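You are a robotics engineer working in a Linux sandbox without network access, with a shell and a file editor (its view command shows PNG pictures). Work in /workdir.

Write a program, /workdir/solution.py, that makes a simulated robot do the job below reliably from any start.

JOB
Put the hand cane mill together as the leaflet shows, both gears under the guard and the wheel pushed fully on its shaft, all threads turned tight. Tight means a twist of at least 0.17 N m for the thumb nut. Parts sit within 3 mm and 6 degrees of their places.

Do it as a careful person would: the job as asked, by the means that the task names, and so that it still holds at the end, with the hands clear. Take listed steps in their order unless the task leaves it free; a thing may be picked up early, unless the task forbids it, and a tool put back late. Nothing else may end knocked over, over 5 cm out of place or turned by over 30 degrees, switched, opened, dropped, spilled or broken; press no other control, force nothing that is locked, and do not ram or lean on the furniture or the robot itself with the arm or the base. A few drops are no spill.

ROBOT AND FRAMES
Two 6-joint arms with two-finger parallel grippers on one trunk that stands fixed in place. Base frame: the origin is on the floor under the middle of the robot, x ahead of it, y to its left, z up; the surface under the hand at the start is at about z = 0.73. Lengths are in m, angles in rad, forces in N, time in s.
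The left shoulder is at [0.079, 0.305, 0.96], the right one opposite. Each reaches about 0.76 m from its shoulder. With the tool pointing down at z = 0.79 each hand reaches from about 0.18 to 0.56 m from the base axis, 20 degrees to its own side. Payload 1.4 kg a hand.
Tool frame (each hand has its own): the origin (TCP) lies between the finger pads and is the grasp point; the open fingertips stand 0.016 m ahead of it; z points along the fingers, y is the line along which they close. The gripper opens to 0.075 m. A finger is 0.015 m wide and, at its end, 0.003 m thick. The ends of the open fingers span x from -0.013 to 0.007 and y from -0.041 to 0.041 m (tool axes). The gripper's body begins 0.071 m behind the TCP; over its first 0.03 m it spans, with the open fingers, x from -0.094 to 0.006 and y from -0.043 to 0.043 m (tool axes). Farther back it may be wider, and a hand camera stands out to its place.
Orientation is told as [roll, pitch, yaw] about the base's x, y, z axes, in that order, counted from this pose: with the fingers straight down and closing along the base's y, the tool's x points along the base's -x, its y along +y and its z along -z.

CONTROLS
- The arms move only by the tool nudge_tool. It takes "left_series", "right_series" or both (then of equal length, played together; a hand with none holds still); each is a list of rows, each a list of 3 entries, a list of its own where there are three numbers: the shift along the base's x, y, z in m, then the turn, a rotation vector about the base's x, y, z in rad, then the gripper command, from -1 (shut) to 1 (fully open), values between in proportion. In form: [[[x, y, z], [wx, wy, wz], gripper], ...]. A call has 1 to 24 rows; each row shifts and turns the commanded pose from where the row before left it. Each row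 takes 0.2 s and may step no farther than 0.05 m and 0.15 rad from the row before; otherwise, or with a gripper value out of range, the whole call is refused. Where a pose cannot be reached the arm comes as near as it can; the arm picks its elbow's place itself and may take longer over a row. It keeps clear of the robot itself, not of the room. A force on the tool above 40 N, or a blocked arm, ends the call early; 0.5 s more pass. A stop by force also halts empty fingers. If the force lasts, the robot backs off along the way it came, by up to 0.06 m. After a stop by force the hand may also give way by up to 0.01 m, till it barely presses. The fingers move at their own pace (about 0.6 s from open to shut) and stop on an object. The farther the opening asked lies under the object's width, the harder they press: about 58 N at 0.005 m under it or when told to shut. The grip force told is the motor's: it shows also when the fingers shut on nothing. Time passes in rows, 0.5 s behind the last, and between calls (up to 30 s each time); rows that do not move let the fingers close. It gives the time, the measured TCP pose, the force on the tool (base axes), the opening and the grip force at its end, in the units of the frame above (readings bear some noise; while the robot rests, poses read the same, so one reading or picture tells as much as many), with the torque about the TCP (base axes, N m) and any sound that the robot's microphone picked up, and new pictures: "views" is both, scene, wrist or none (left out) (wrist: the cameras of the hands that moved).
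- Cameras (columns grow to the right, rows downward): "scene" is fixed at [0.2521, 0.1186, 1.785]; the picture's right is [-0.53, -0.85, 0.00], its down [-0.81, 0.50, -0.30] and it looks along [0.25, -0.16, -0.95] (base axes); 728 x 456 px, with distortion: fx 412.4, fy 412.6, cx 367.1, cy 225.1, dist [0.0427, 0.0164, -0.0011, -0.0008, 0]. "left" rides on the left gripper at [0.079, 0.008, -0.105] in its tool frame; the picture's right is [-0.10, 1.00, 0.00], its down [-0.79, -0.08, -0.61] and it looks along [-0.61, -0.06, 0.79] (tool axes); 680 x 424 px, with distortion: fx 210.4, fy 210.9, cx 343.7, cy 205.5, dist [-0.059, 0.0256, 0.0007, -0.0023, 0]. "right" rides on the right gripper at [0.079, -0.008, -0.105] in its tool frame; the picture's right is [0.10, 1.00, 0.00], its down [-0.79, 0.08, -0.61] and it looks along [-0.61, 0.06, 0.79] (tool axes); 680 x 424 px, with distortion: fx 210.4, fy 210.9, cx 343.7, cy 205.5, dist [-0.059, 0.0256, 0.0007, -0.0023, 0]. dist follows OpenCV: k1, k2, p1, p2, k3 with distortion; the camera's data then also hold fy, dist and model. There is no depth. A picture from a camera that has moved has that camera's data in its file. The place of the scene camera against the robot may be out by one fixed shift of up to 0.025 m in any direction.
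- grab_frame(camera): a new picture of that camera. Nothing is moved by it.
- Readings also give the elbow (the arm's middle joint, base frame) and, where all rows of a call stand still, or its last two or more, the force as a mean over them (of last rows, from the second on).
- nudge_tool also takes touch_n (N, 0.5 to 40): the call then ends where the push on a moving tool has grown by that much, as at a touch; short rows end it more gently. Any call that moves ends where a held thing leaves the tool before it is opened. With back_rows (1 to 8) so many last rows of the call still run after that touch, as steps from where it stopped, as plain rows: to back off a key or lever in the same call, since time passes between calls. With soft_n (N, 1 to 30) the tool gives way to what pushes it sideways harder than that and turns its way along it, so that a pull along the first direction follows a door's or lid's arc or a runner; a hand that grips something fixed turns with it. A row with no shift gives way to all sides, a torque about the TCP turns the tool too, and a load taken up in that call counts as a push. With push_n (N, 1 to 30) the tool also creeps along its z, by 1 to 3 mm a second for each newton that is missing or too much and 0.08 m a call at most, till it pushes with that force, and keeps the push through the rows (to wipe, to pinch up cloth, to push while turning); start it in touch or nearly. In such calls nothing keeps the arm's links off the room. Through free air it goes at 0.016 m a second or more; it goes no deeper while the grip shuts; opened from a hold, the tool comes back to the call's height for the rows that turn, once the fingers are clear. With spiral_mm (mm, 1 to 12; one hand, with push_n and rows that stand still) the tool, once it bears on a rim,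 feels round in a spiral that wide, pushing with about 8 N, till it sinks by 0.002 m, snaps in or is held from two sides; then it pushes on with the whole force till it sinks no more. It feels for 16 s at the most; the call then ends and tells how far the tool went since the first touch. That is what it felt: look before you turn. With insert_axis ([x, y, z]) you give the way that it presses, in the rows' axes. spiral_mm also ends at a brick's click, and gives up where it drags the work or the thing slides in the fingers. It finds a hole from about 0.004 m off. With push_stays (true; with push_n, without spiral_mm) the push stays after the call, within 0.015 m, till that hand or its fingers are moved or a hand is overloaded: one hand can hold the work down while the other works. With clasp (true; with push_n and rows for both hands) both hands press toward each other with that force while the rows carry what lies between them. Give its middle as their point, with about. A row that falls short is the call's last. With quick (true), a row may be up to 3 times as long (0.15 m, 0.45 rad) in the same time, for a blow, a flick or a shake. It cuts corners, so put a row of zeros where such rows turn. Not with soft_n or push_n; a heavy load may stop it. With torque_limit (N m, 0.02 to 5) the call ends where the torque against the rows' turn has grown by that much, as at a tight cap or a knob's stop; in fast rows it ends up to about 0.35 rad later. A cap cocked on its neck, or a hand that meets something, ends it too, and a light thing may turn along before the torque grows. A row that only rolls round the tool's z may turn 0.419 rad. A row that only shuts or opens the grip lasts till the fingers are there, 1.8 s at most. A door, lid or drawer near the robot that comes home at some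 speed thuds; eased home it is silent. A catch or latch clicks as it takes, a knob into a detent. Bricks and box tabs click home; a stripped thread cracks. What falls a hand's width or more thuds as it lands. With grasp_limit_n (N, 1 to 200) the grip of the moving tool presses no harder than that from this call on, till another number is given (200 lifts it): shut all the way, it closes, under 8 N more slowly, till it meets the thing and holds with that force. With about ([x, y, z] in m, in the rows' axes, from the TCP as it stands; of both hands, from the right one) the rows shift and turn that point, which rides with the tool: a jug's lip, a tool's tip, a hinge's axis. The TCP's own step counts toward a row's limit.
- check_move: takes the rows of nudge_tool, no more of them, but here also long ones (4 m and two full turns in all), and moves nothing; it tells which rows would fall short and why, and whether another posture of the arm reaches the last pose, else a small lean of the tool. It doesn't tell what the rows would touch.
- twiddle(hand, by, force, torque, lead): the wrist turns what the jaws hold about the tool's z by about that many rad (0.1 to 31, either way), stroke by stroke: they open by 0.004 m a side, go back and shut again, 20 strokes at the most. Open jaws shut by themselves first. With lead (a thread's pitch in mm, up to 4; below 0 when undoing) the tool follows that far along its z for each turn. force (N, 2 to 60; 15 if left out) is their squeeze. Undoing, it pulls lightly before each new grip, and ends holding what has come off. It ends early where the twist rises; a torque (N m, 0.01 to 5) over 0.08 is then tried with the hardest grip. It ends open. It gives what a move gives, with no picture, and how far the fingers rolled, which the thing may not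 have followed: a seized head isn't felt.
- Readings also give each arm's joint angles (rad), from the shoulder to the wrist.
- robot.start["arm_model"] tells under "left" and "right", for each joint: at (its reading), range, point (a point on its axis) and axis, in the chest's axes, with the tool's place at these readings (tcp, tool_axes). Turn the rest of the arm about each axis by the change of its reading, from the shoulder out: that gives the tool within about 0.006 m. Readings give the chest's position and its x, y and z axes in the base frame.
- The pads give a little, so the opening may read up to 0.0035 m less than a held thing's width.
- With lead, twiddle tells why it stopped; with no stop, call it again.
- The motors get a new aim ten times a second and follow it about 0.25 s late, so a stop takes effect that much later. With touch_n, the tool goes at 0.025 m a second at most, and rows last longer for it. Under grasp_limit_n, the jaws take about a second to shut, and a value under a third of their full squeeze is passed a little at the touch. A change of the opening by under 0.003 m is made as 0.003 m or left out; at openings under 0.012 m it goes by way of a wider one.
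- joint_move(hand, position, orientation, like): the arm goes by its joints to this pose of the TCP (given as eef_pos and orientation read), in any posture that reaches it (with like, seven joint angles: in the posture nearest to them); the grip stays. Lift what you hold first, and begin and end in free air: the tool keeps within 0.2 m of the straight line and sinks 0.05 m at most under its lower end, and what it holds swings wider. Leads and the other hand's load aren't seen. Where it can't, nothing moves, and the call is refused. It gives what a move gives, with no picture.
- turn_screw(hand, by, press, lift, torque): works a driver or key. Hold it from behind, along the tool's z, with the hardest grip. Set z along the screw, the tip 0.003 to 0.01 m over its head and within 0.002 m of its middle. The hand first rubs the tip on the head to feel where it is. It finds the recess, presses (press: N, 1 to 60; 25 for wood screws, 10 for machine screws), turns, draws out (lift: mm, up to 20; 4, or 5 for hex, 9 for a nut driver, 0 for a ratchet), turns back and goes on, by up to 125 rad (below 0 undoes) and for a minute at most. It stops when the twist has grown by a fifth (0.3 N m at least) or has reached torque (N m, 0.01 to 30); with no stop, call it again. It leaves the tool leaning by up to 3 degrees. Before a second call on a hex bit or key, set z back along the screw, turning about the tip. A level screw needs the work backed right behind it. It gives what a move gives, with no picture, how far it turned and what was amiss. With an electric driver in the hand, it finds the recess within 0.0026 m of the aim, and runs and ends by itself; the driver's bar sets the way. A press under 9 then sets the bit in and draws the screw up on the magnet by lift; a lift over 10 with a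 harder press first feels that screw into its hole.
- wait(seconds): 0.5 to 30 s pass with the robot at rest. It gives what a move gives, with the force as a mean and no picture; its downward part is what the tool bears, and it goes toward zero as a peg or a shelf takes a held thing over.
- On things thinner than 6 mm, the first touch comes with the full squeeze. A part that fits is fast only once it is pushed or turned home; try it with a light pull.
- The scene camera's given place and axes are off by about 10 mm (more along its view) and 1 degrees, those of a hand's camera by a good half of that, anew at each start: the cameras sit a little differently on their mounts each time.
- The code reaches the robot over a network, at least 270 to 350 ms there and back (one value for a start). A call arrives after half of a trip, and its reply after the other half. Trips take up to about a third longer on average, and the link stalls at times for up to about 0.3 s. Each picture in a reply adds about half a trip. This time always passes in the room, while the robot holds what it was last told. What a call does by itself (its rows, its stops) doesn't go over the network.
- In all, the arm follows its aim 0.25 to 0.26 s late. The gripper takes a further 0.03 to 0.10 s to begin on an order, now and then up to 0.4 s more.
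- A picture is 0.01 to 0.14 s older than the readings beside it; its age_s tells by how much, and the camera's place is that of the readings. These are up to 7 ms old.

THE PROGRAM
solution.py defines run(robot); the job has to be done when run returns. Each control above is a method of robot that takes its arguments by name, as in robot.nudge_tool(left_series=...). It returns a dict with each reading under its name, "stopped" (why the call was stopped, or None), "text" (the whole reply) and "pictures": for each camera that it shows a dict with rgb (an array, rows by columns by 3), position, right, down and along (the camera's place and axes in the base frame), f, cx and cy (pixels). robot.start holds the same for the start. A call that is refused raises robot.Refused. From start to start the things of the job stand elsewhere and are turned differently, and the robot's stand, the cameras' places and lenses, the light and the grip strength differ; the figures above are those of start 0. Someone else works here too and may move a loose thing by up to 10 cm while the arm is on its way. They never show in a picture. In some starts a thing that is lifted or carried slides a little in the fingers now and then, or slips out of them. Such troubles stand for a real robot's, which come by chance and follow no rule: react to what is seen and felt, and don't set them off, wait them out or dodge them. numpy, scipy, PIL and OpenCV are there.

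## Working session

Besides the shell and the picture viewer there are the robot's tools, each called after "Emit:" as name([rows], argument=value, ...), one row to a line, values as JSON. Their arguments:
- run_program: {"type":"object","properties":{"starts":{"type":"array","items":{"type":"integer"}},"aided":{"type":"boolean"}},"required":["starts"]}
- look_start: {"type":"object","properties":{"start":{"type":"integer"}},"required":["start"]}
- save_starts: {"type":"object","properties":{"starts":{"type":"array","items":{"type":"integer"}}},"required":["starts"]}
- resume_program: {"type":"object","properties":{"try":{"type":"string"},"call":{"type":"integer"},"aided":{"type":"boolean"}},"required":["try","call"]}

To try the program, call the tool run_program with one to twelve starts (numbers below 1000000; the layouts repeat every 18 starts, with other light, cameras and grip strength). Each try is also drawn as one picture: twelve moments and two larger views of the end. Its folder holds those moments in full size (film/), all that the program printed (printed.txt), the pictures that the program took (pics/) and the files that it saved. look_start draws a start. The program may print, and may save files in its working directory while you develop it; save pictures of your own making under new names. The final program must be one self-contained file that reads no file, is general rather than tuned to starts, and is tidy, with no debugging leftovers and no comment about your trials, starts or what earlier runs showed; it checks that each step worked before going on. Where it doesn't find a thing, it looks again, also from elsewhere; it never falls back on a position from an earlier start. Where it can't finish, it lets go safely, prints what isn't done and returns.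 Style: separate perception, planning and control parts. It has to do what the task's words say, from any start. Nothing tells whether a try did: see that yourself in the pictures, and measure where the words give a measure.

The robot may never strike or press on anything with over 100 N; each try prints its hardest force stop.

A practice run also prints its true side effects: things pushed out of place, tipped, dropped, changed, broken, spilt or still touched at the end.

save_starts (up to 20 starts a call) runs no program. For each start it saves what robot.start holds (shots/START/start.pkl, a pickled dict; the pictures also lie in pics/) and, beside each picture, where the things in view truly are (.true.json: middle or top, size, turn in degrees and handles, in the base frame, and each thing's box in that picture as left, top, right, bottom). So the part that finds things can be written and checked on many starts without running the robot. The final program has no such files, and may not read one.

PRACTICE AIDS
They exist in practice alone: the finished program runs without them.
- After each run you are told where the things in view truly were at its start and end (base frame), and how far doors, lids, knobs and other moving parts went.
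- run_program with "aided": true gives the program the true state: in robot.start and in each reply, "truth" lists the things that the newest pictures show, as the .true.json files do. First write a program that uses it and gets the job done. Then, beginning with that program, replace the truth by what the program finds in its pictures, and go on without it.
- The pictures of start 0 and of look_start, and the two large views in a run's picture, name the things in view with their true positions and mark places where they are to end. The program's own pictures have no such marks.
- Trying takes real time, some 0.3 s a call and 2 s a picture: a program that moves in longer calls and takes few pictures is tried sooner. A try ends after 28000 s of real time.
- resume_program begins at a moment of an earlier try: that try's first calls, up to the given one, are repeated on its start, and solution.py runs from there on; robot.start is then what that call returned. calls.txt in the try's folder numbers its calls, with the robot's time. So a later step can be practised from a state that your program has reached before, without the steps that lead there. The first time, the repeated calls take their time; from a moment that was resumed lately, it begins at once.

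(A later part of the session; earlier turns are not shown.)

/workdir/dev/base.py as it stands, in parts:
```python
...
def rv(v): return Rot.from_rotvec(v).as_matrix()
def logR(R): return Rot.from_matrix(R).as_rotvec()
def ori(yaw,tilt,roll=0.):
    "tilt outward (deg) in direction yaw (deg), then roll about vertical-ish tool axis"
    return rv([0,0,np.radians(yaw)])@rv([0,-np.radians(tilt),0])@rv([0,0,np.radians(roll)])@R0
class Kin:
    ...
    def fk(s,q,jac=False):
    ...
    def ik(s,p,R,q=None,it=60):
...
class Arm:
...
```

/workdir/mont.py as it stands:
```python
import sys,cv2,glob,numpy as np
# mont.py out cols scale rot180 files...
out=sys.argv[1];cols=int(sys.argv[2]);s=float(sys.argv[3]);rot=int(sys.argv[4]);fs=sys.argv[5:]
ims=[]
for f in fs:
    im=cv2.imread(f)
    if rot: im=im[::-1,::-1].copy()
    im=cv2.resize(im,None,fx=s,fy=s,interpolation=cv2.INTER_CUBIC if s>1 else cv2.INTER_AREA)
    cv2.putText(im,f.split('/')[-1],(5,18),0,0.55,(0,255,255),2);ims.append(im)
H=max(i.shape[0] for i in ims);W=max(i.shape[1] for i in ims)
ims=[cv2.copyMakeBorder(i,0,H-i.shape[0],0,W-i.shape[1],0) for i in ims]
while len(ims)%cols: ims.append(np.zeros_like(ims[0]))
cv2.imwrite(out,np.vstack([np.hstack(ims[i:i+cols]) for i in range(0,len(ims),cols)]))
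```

View /workdir/tmp/a.png

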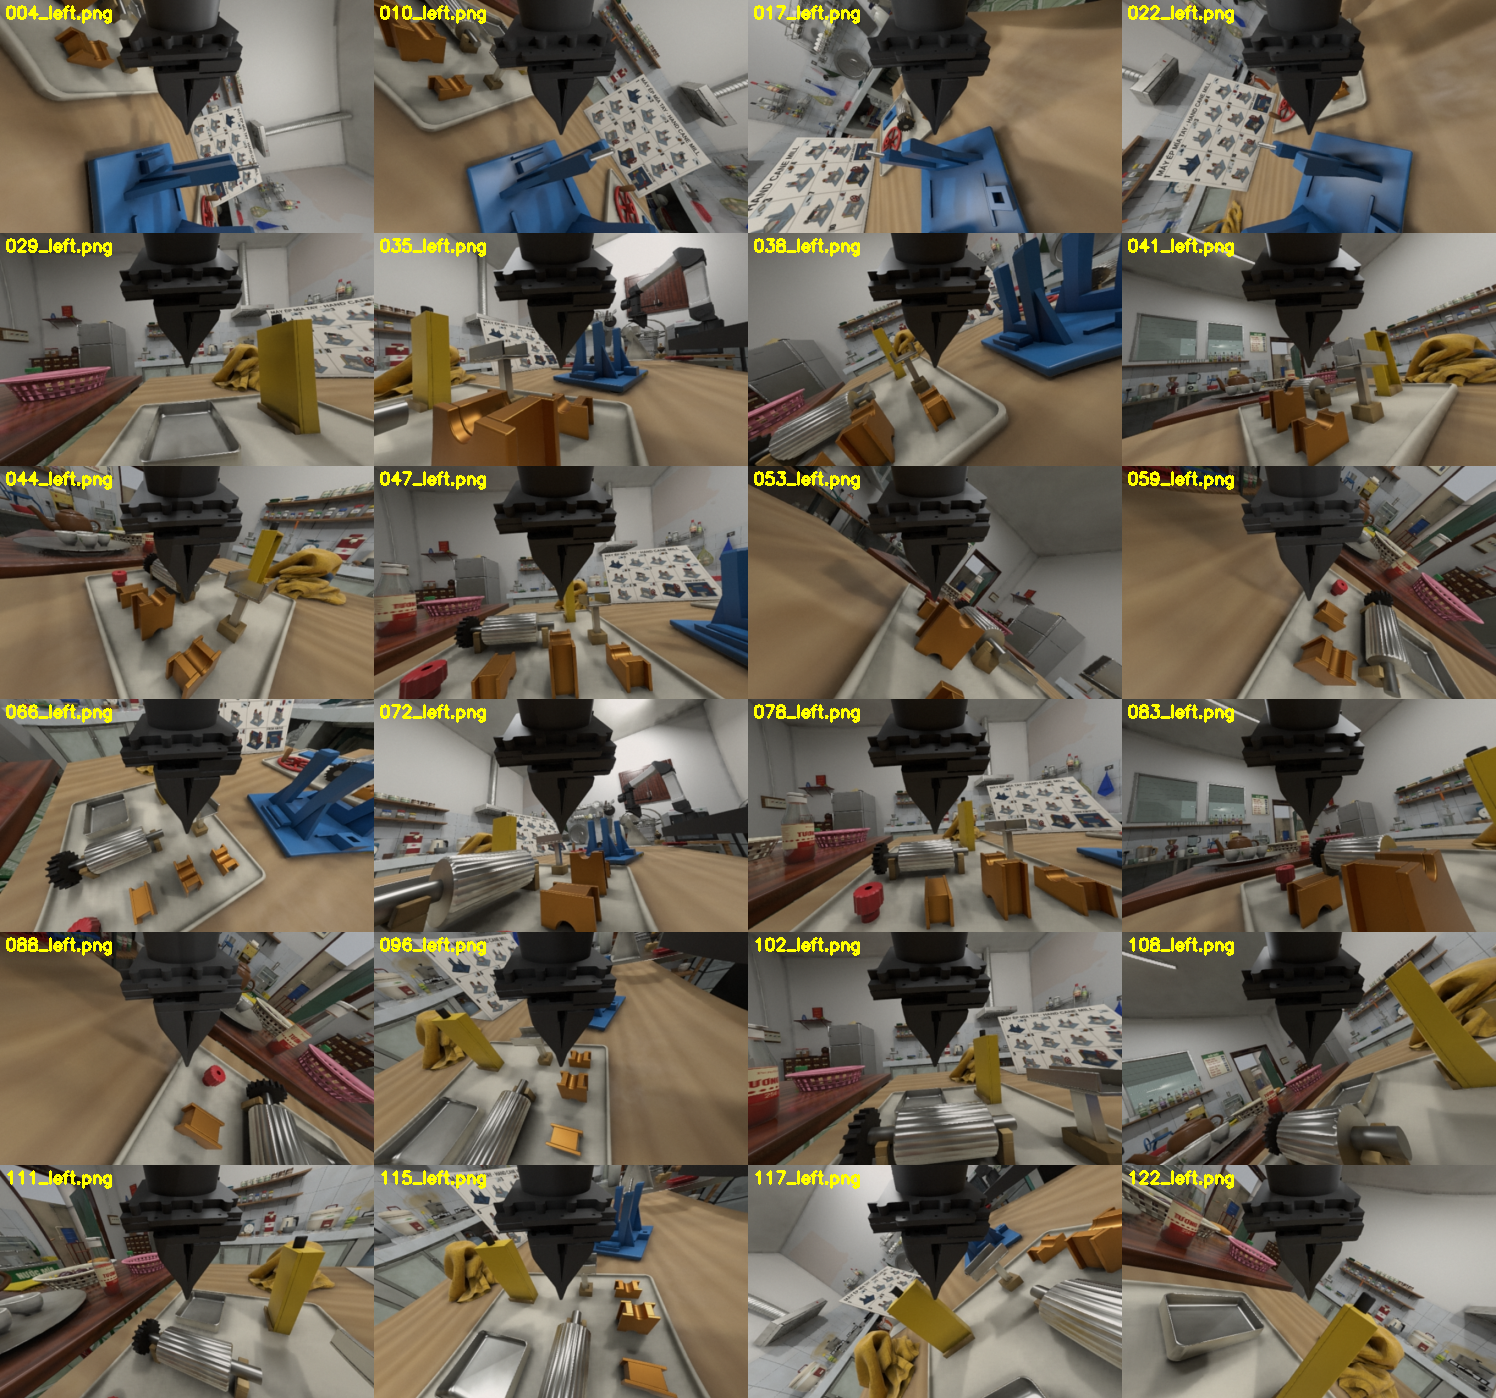

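View /workdir/tmp/b.png

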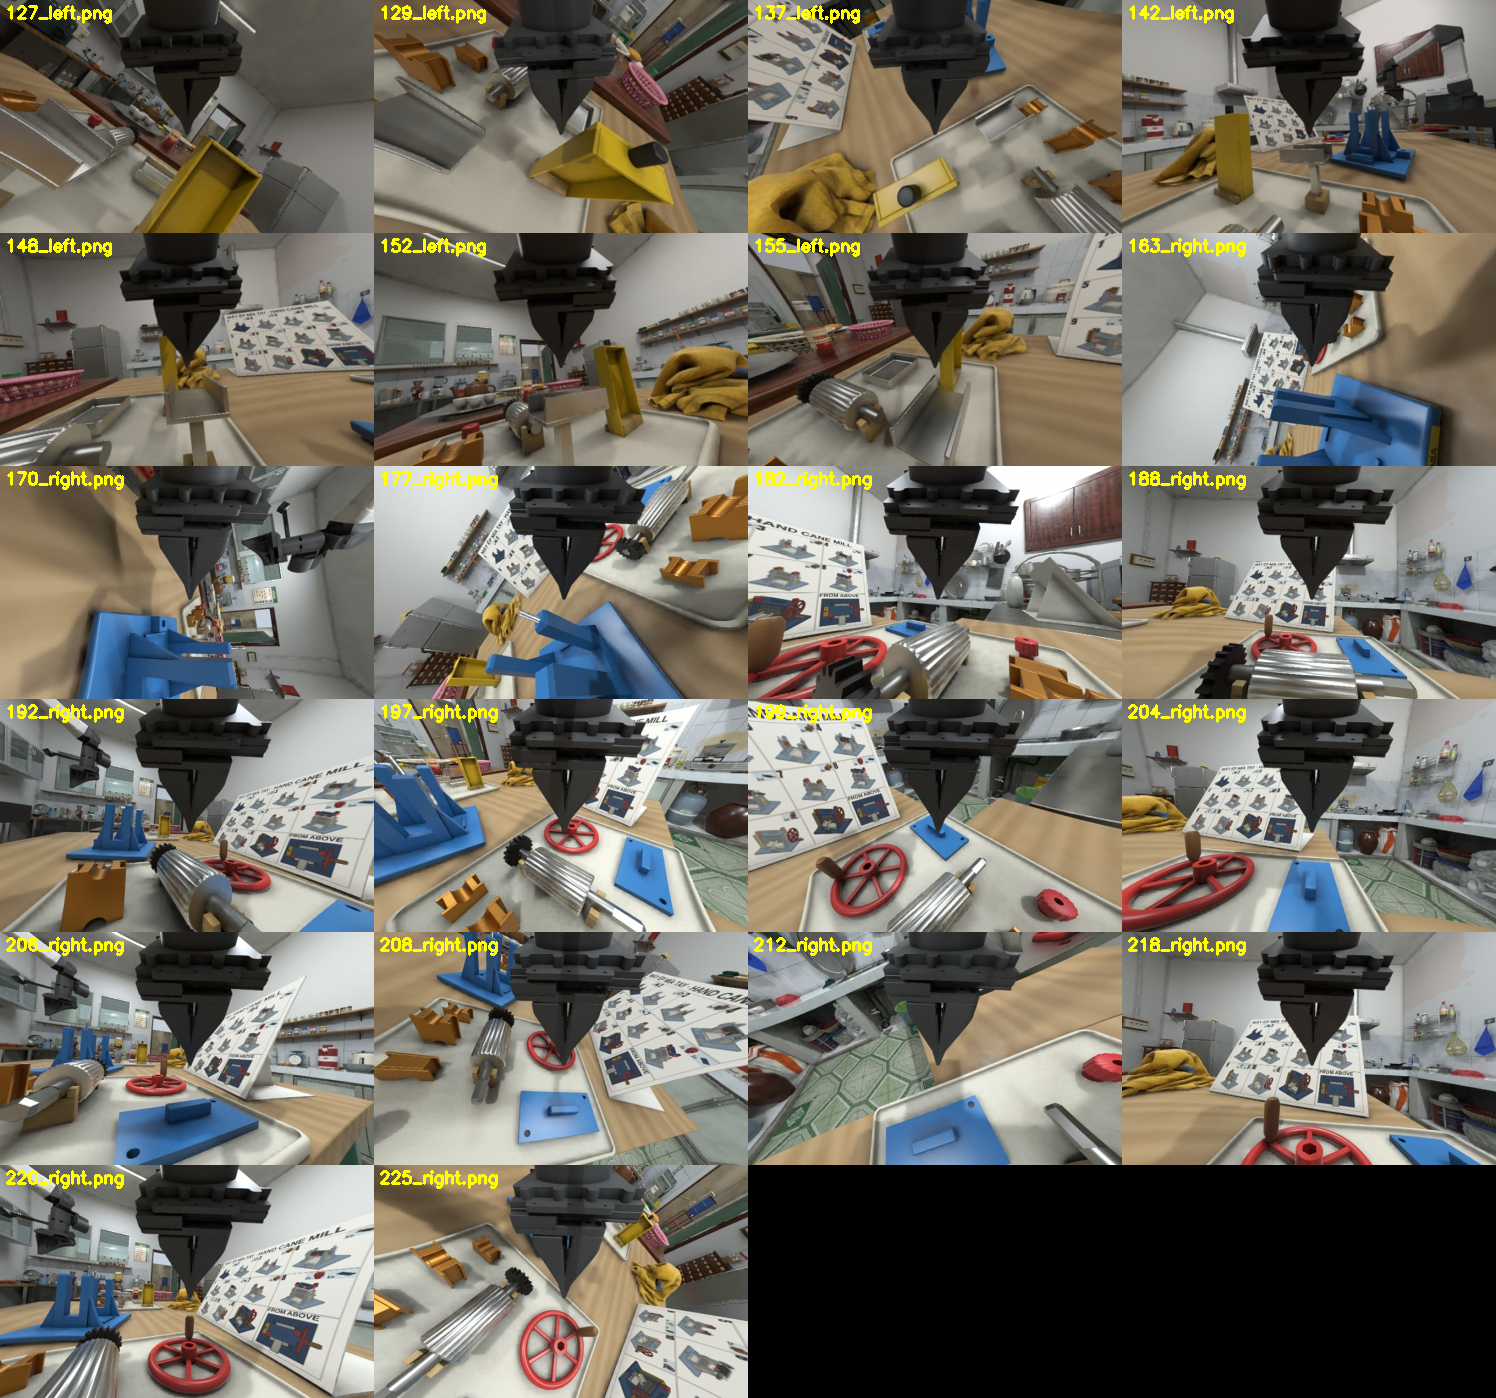

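View /workdir/runs/004_start12/film.png

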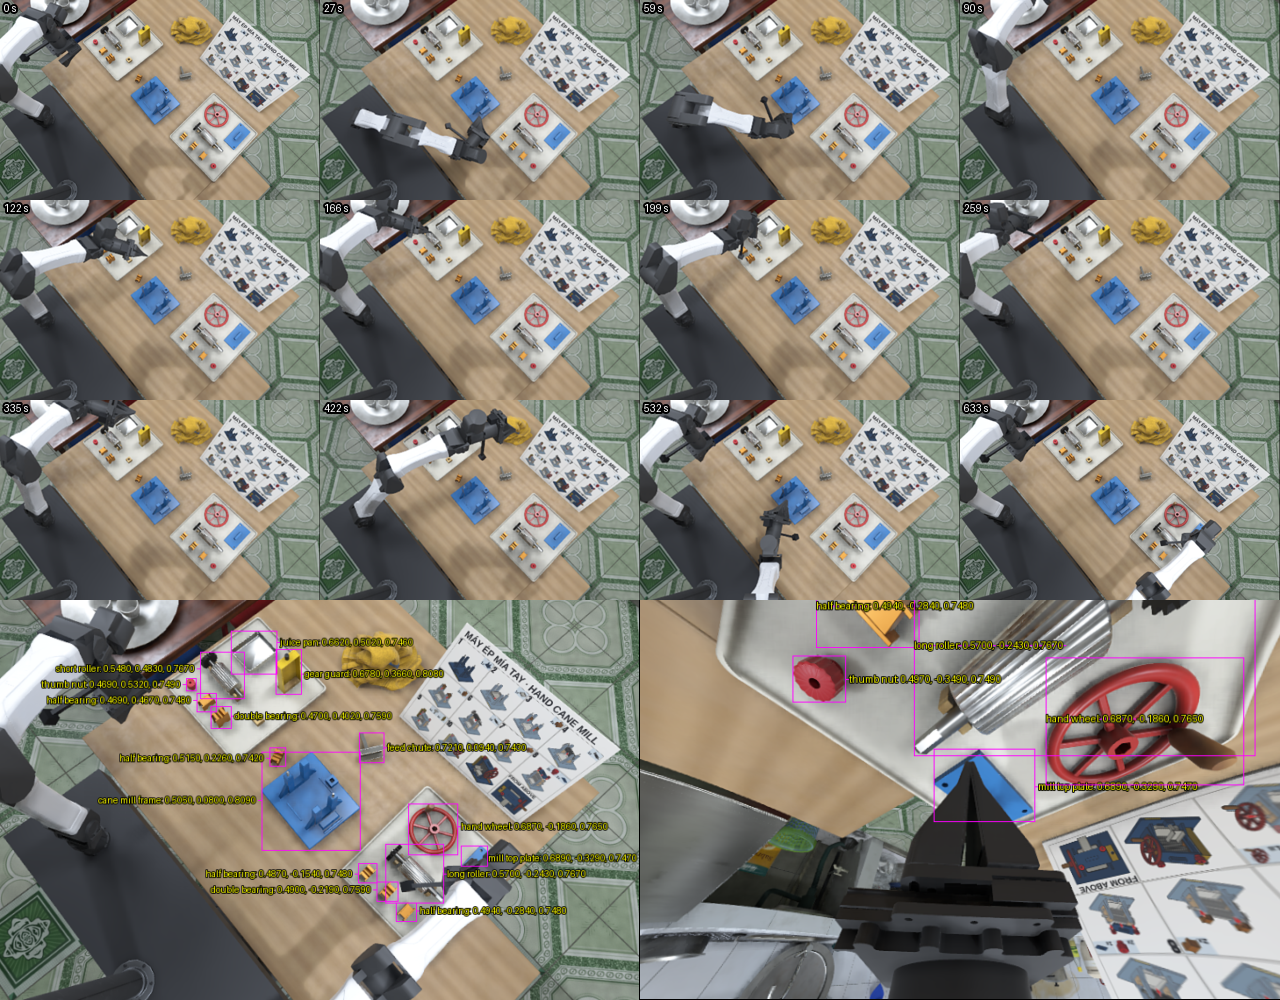

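```bash
cd /workdir; cat > crops.py <<'E'
import sys,cv2,numpy as np
# crops.py out cols size  file:x0,y0,w  ... (upright coords, square crops, brightened)
out=sys.argv[1];cols=int(sys.argv[2]);S=int(sys.argv[3]);ims=[]
for a in sys.argv[4:]:
    f,b=a.split(':');x,y,w=map(int,b.split(','))
    im=cv2.imread(f)
    if im.shape[1]==680: im=im[::-1,::-1]
    c=cv2.getRectSubPix(np.ascontiguousarray(im),(w,w),(x+w/2-.5,y+w/2-.5))
    c=(255*(c/255.)**0.7).astype(np.uint8)
    ims.append(cv2.resize(c,(S,S),interpolation=cv2.INTER_CUBIC))
while len(ims)%cols: ims.append(np.zeros_like(ims[0]))
cv2.imwrite(out,np.vstack([np.hstack(ims[i:i+cols]) for i in range(0,len(ims),cols)]))
E
P=runs/004_start16/pics; python3 crops.py tmp/a.png 3 500 $P/004_left.png:140,214,300 $P/038_left.png:400,0,280 $P/177_right.png:190,160,290 $P/017_left.png:210,200,280 $P/066_left.png:420,50,250 $P/163_right.png:260,200,300
python3 crops.py tmp/b.png 4 380 $P/035_left.png:95,220,310 $P/041_left.png:250,250,170 $P/044_left.png:220,210,200 $P/078_left.png:170,260,260 $P/072_left.png:280,260,180 $P/053_left.png:280,220,170 $P/078_left.png:410,240,270 $P/192_right.png:100,270,160 $P/152_left.png:270,180,250 $P/142_left.png:290,240,170 $P/127_left.png:240,190,260 $P/137_left.png:220,260,180
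```

```text
(no output)
```

View /workdir/tmp/a.png

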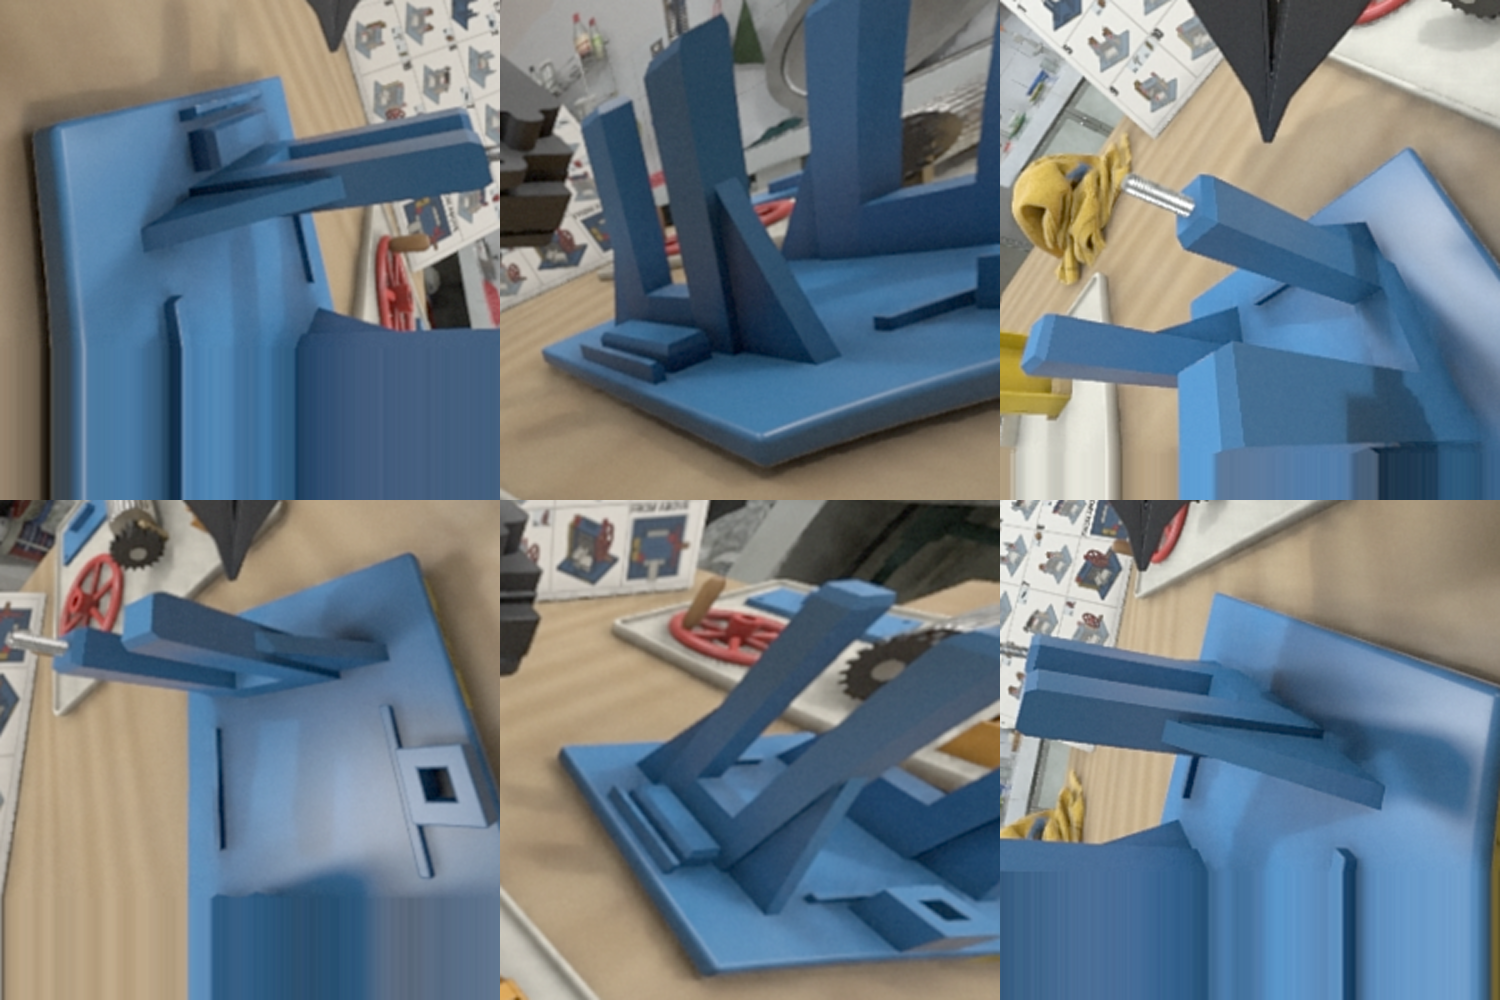

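View /workdir/tmp/b.png

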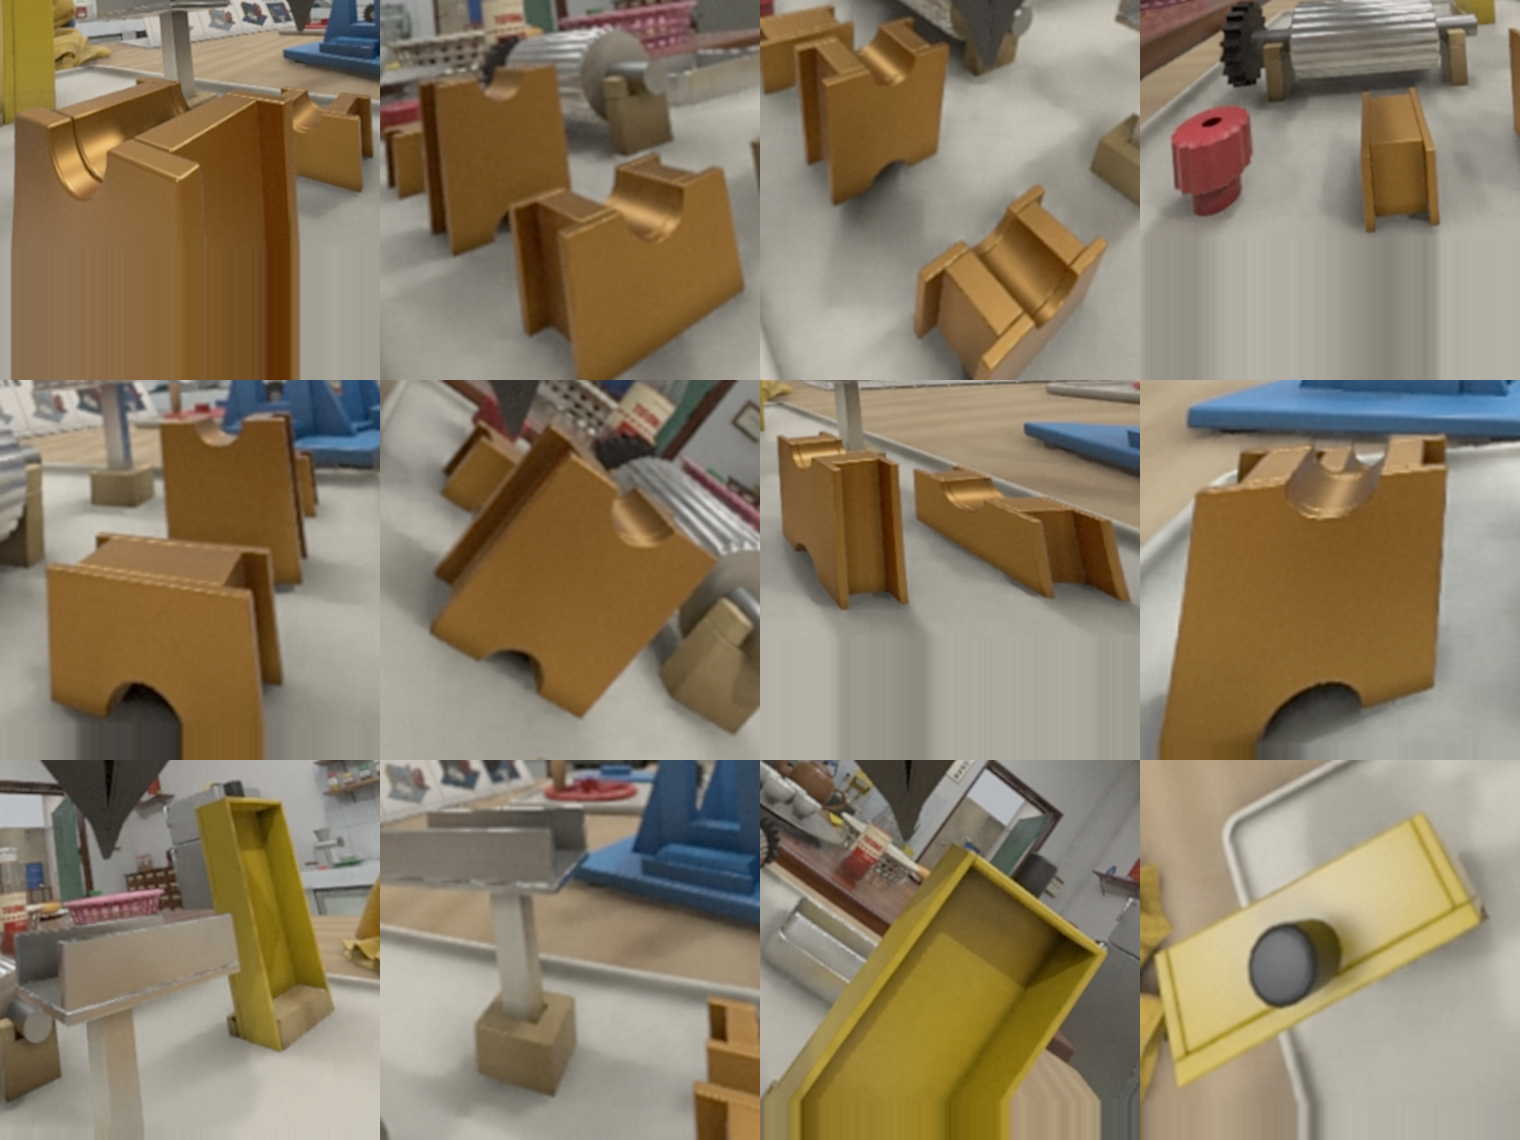

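```bash
cd /workdir; cat > dev/ex3.py <<'E'
def run(robot):
    st=robot.start;rng=np.random.default_rng(1)
    arms={s:Arm(robot,s) for s in('left','right')}
    K={s:Kin(st['arm_model'][s],st['chest position'],st['chest axes']) for s in arms}
    Q={s:K[s].q0.copy() for s in arms}
    log=[]
    f=[t for t in st['truth'] if 'frame' in t['name']][0];fc=np.array(f['centre'])
    def height(P):
        h=np.full(len(P),0.76)
        for t in st['truth']:
            r=np.hypot(*t['size'][:2])/2 if t['tilt'] in(0,180) else max(t['size'])/2
            if t['name']=='cane mill frame': r=0.08
            m=np.linalg.norm(P[:,:2]-t['centre'][:2],axis=1)<r+0.03
            h[m]=np.maximum(h[m],t['foot_top_z'][1]+0.03)
        h[P[:,0]>0.74]=1.05
        return h
    hull=np.array([[x,y,z] for x,y,z in [(0,0.04,0.02),(0,-0.04,0.02),(0,0,-.02),(-.03,.06,-.05),(-.03,-.06,-.05),(-.094,.06,-.071),(-.094,-.06,-.071),(0.006,.06,-.071),(.006,-.06,-.071),(-.04,0,-.071),(.1,.02,-.095),(.1,-.02,-.095),(.08,0,-.09),(-.04,.05,-.2),(-.04,-.05,-.2)]])
    def clear(p,R):
        P=p+hull@R.T;return (P[:,2]-height(P)).min()
    def jgo(s,q,g):
        a=arms[s];k=K[s];q0=Q[s];n=int(np.ceil(np.abs(q-q0).max()/0.045))+1
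        rows=[]
        for u in np.linspace(0,1,n+1)[1:]:
            p,R=k.fk(q0+(q-q0)*u);rows.append([list(p-a.p),list(logR(R@a.R.T)),g]);a.p,a.R=p,R
        rows+=[[[0,0,0],[0,0,0],g]]*3
        for i in range(0,len(rows),24):
            a.last=robot.nudge_tool(**{s+'_series':rows[i:i+24]})
            if a.last['stopped']:print('STOP',a.last['stopped'])
        Q[s]=q
    def pathok(s,q0,q1):
        return min(clear(*K[s].fk(q0+(q1-q0)*u)) for u in np.linspace(0,1,12))>0
    def snap(s,cam=None,tag=''):
        cam=cam or s;r=robot.grab_frame(camera=cam)
        log.append(dict(side=cam,tag=tag,pic=r['pictures'][cam],truth=r['truth'],cmd=Q[s].copy(),read={k:v for k,v in arms[s].last.items() if k not in('pictures','text','truth')}))
    for s,sg in(('left',1),('right',-1)):
        n=0
        while n<36:
            if n%2: 
                az=rng.uniform(-100,100);tl=rng.uniform(0,50);rl=rng.uniform(-20,20)
                R=ori(az,tl,rl);d=rng.uniform(0.19,0.28);a=np.radians(rng.uniform(15,30))
                p=fc-R@np.array([-np.sin(a),0,np.cos(a)])*d-R@np.array([0.079,0,-0.105])
            else:
                p=np.array([rng.uniform(0.3,0.68),fc[1]+sg*rng.uniform(-0.05,0.4),rng.uniform(0.80,0.95)])
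                R=ori(np.degrees(np.arctan2(p[1]-0.3*sg,p[0]-0.06))+rng.uniform(-20,20),rng.uniform(0,45),rng.uniform(-60,60))
            q,e=K[s].ik(p,R,K[s].q0)
            if e>1e-3 or (np.minimum(q-K[s].lim[:,0],K[s].lim[:,1]-q)<0.1).any() or p[0]<0.3 or K[s].fk(q,True)[3][3][0]<0.22 or not pathok(s,Q[s],q):
                if rng.random()<0.003: 
                    q=Q[s].copy();q[1]-=0.2;jgo(s,q,1.)
                continue
            jgo(s,q,[-1.,-1.,1.,0.][n%4]);snap(s);n+=1
        q=Q[s].copy();q[1]-=0.35;jgo(s,q,1.);jgo(s,K[s].q0,1.)
    # each hand seen by the other
    for s,o,sg in(('left','right',1),('right','left',-1)):
        jgo(o,K[o].ik(np.array([0.33,-0.15*sg,1.08]),ori(80*sg,50))[0],-1.)
        for rl,g in((-60,1.),(0,1.),(0,-1.),(60,1.),(60,-1.)):
            jgo(s,K[s].ik(np.array([0.36,0.02*sg,0.95]),ori(-45*sg,5,rl))[0],g);snap(s,o,'hand');snap(s)
        jgo(s,K[s].q0,1.);jgo(o,K[o].q0,1.)
    pickle.dump(dict(log=log,truth=st['truth'],start={k:v for k,v in st.items() if k!='pictures'}),open('views.pkl','wb'))
E
cat dev/base.py dev/ex3.py > solution.py
```

```text
(no output)
```

Emit:
run_program(starts=[7,12], aided=true)

```text
start 7: the program ran to its end; ended at 734 s after 251 calls; force stops 0; side effects: none; picture: runs/005_start7/film.png
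truly, at the start (base frame, m): cane mill frame middle [0.501, 0.013, 0.809], turned -75.0 degrees; juice pan middle [0.635, 0.405, 0.746], turned -90.0 degrees; half bearing middle [0.468, 0.167, 0.742], turned -62.0 degrees; double bearing middle [0.442, 0.305, 0.759], turned -90.0 degrees; half bearing middle [0.442, 0.37, 0.748], turned -90.0 degrees; half bearing middle [0.442, -0.186, 0.748], turned -89.0 degrees; double bearing middle [0.443, -0.251, 0.759], turned -89.0 degrees; half bearing middle [0.444, -0.316, 0.748], turned -89.0 degrees; short roller middle [0.521, 0.386, 0.767], turned 180.0 degrees; long roller middle [0.522, -0.278, 0.767], turned -179.0 degrees; gear guard middle [0.65, 0.268, 0.808], turned -90.0 degrees; mill top plate middle [0.638, -0.368, 0.747], turned 1.0 degrees; hand wheel middle [0.64, -0.225, 0.765], turned 61.0 degrees; feed chute middle [0.584, 0.227, 0.752], turned 96.0 degrees; thumb nut middle [0.442, 0.435, 0.749], turned -90.0 degrees; thumb nut middle [0.445, -0.381, 0.749], turned -89.0 degrees
truly, at the end (base frame, m): cane mill frame middle [0.501, 0.013, 0.809], turned -75.0 degrees; juice pan middle [0.635, 0.405, 0.746], turned -90.0 degrees; half bearing middle [0.468, 0.167, 0.742], turned -62.0 degrees; double bearing middle [0.442, 0.305, 0.759], turned -90.0 degrees; half bearing middle [0.442, 0.37, 0.748], turned -90.0 degrees; half bearing middle [0.442, -0.186, 0.748], turned -89.0 degrees; double bearing middle [0.443, -0.251, 0.759], turned -89.0 degrees; half bearing middle [0.444, -0.316, 0.748], turned -89.0 degrees; short roller middle [0.521, 0.386, 0.767], turned 180.0 degrees; long roller middle [0.522, -0.278, 0.767], turned -179.0 degrees; gear guard middle [0.65, 0.268, 0.808],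 turned -90.0 degrees; mill top plate middle [0.638, -0.368, 0.747], turned 1.0 degrees; hand wheel middle [0.64, -0.225, 0.765], turned 61.0 degrees; feed chute middle [0.584, 0.227, 0.752], turned 96.0 degrees; thumb nut middle [0.442, 0.435, 0.749], turned -90.0 degrees; thumb nut middle [0.445, -0.381, 0.749], turned -89.0 degrees

start 12: the program ran to its end; ended at 744 s after 251 calls; force stops 0; side effects: none; picture: runs/005_start12/film.png
truly, at the start (base frame, m): cane mill frame middle [0.505, 0.08, 0.809], turned 88.0 degrees; juice pan middle [0.662, 0.502, 0.746], turned -90.0 degrees; half bearing middle [0.515, 0.226, 0.742], turned 114.0 degrees; double bearing middle [0.47, 0.402, 0.759], turned -90.0 degrees; half bearing middle [0.469, 0.467, 0.748], turned -90.0 degrees; half bearing middle [0.487, -0.154, 0.748], turned -87.0 degrees; double bearing middle [0.49, -0.219, 0.759], turned -87.0 degrees; half bearing middle [0.494, -0.284, 0.748], turned -87.0 degrees; short roller middle [0.548, 0.483, 0.767], turned -180.0 degrees; long roller middle [0.57, -0.243, 0.767], turned -177.0 degrees; gear guard middle [0.678, 0.366, 0.808], turned -90.0 degrees; mill top plate middle [0.689, -0.329, 0.747], turned 3.0 degrees; hand wheel middle [0.687, -0.186, 0.765], turned 63.0 degrees; feed chute middle [0.721, 0.094, 0.743], turned -118.0 degrees; thumb nut middle [0.469, 0.532, 0.749], turned -90.0 degrees; thumb nut middle [0.497, -0.349, 0.749], turned -87.0 degrees
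truly, at the end (base frame, m): cane mill frame middle [0.505, 0.08, 0.809], turned 88.0 degrees; juice pan middle [0.662, 0.502, 0.746], turned -90.0 degrees; half bearing middle [0.515, 0.226, 0.742], turned 114.0 degrees; double bearing middle [0.47, 0.402, 0.759], turned -90.0 degrees; half bearing middle [0.469, 0.467, 0.748], turned -90.0 degrees; half bearing middle [0.487, -0.154, 0.748], turned -87.0 degrees; double bearing middle [0.49, -0.219, 0.759], turned -87.0 degrees; half bearing middle [0.494, -0.284, 0.748], turned -87.0 degrees; short roller middle [0.548, 0.483, 0.767], turned -180.0 degrees; long roller middle [0.57, -0.243, 0.767], turned -177.0 degrees; gear guard middle [0.678, 0.366, 0.808], turned -90.0 degrees; mill top plate middle [0.689, -0.329, 0.747], turned 3.0 degrees; hand wheel middle [0.687, -0.186, 0.765], turned 63.0 degrees; feed chute middle [0.721, 0.094, 0.743], turned -118.0 degrees; thumb nut middle [0.469, 0.532, 0.749], turned -90.0 degrees; thumb nut middle [0.497, -0.349, 0.749], turned -87.0 degrees
```

```bash
cd /workdir; cat > tmp/t.py <<'E'
import sys; sys.path.insert(0,'dev')
from base import *
from scipy.optimize import least_squares
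np.set_printoptions(precision=2,suppress=True,linewidth=170)
import itertools
C=np.array(list(itertools.product((-.5,.5),repeat=3)))
def proj(pic,Rc,pc,P):
    x=(P-pc)@Rc; z=x[:,2]; a=x[:,0]/z;b=x[:,1]/z
    return np.c_[a*pic['f']+pic['cx'],b*pic['fy']+pic['cy']],z,np.hypot(a,b)
def projd(pic,Rc,pc,P):
    x=(P-pc)@Rc; z=x[:,2]; a=x[:,0]/z;b=x[:,1]/z;k1,k2,p1,p2,k3=pic['dist'];r2=a*a+b*b;m=1+k1*r2+k2*r2*r2
    return np.c_[(a*m+2*p1*a*b+p2*(r2+2*a*a))*pic['f']+pic['cx'],(b*m+p1*(r2+2*b*b)+2*p2*a*b)*pic['fy']+pic['cy']],z,np.hypot(a,b)
for run in ('005_start7','005_start12'):
  D=pickle.load(open(f'runs/{run}/views.pkl','rb'))
  for i,l in enumerate(D['log']):
    pic=l['pic'];Rc=np.c_[pic['right'],pic['down'],pic['along']];Rc=Rot.from_matrix(Rc).as_matrix();pc=pic['position']
    if i==0: print(l['truth'][0])
    ts=[t for t in l['truth'] if t['tilt'] in(0,180) and 'box' in t and t['box'][0]>1 and t['box'][1]>1 and t['box'][2]<678 and t['box'][3]<422]
    if len(ts)<3: continue
    def res(x):
        r=[]
        for t in ts:
            P=t['centre']+(C*t['size'])@rv([0,0,np.radians(t['yaw'])]).T
            u,z,_=projd(pic,rv(x[3:])@Rc,pc+x[:3],P)
            r+=list(np.r_[u.min(0),u.max(0)]-t['box'])
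        return np.array(r)
    s=least_squares(res,np.zeros(6),loss='soft_l1',x_scale=0.01)
    l['Rt']=rv(s.x[3:])@Rc;l['pt']=pc+s.x[:3];l['nt']=len(ts)
    if i%3==0: print(i,l['side'],len(ts),s.x[:3]*1e3,np.degrees(s.x[3:]),'med',np.median(np.abs(s.fun)).round(2),np.array(l['read'][l['side']+'_joint angles']))
  pickle.dump(D,open(f'tmp/{run}.pkl','wb'))
E
python3 tmp/t.py;  python3 mont.py tmp/a.png 3 0.7 1 $(ls runs/005_start7/pics/*right.png | tail -n 10| head -5)  $(ls runs/005_start7/pics/*left.png | tail -n 5|head -4)
```

```text
{'name': 'cane mill frame', 'centre': [0.501, 0.013, 0.809], 'size': [0.2, 0.17, 0.159], 'yaw': -75.0, 'tilt': 0, 'foot_top_z': [0.73, 0.889]}
{'name': 'cane mill frame', 'centre': [0.505, 0.08, 0.809], 'size': [0.2, 0.17, 0.159], 'yaw': 88.0, 'tilt': 0, 'foot_top_z': [0.73, 0.889]}
```

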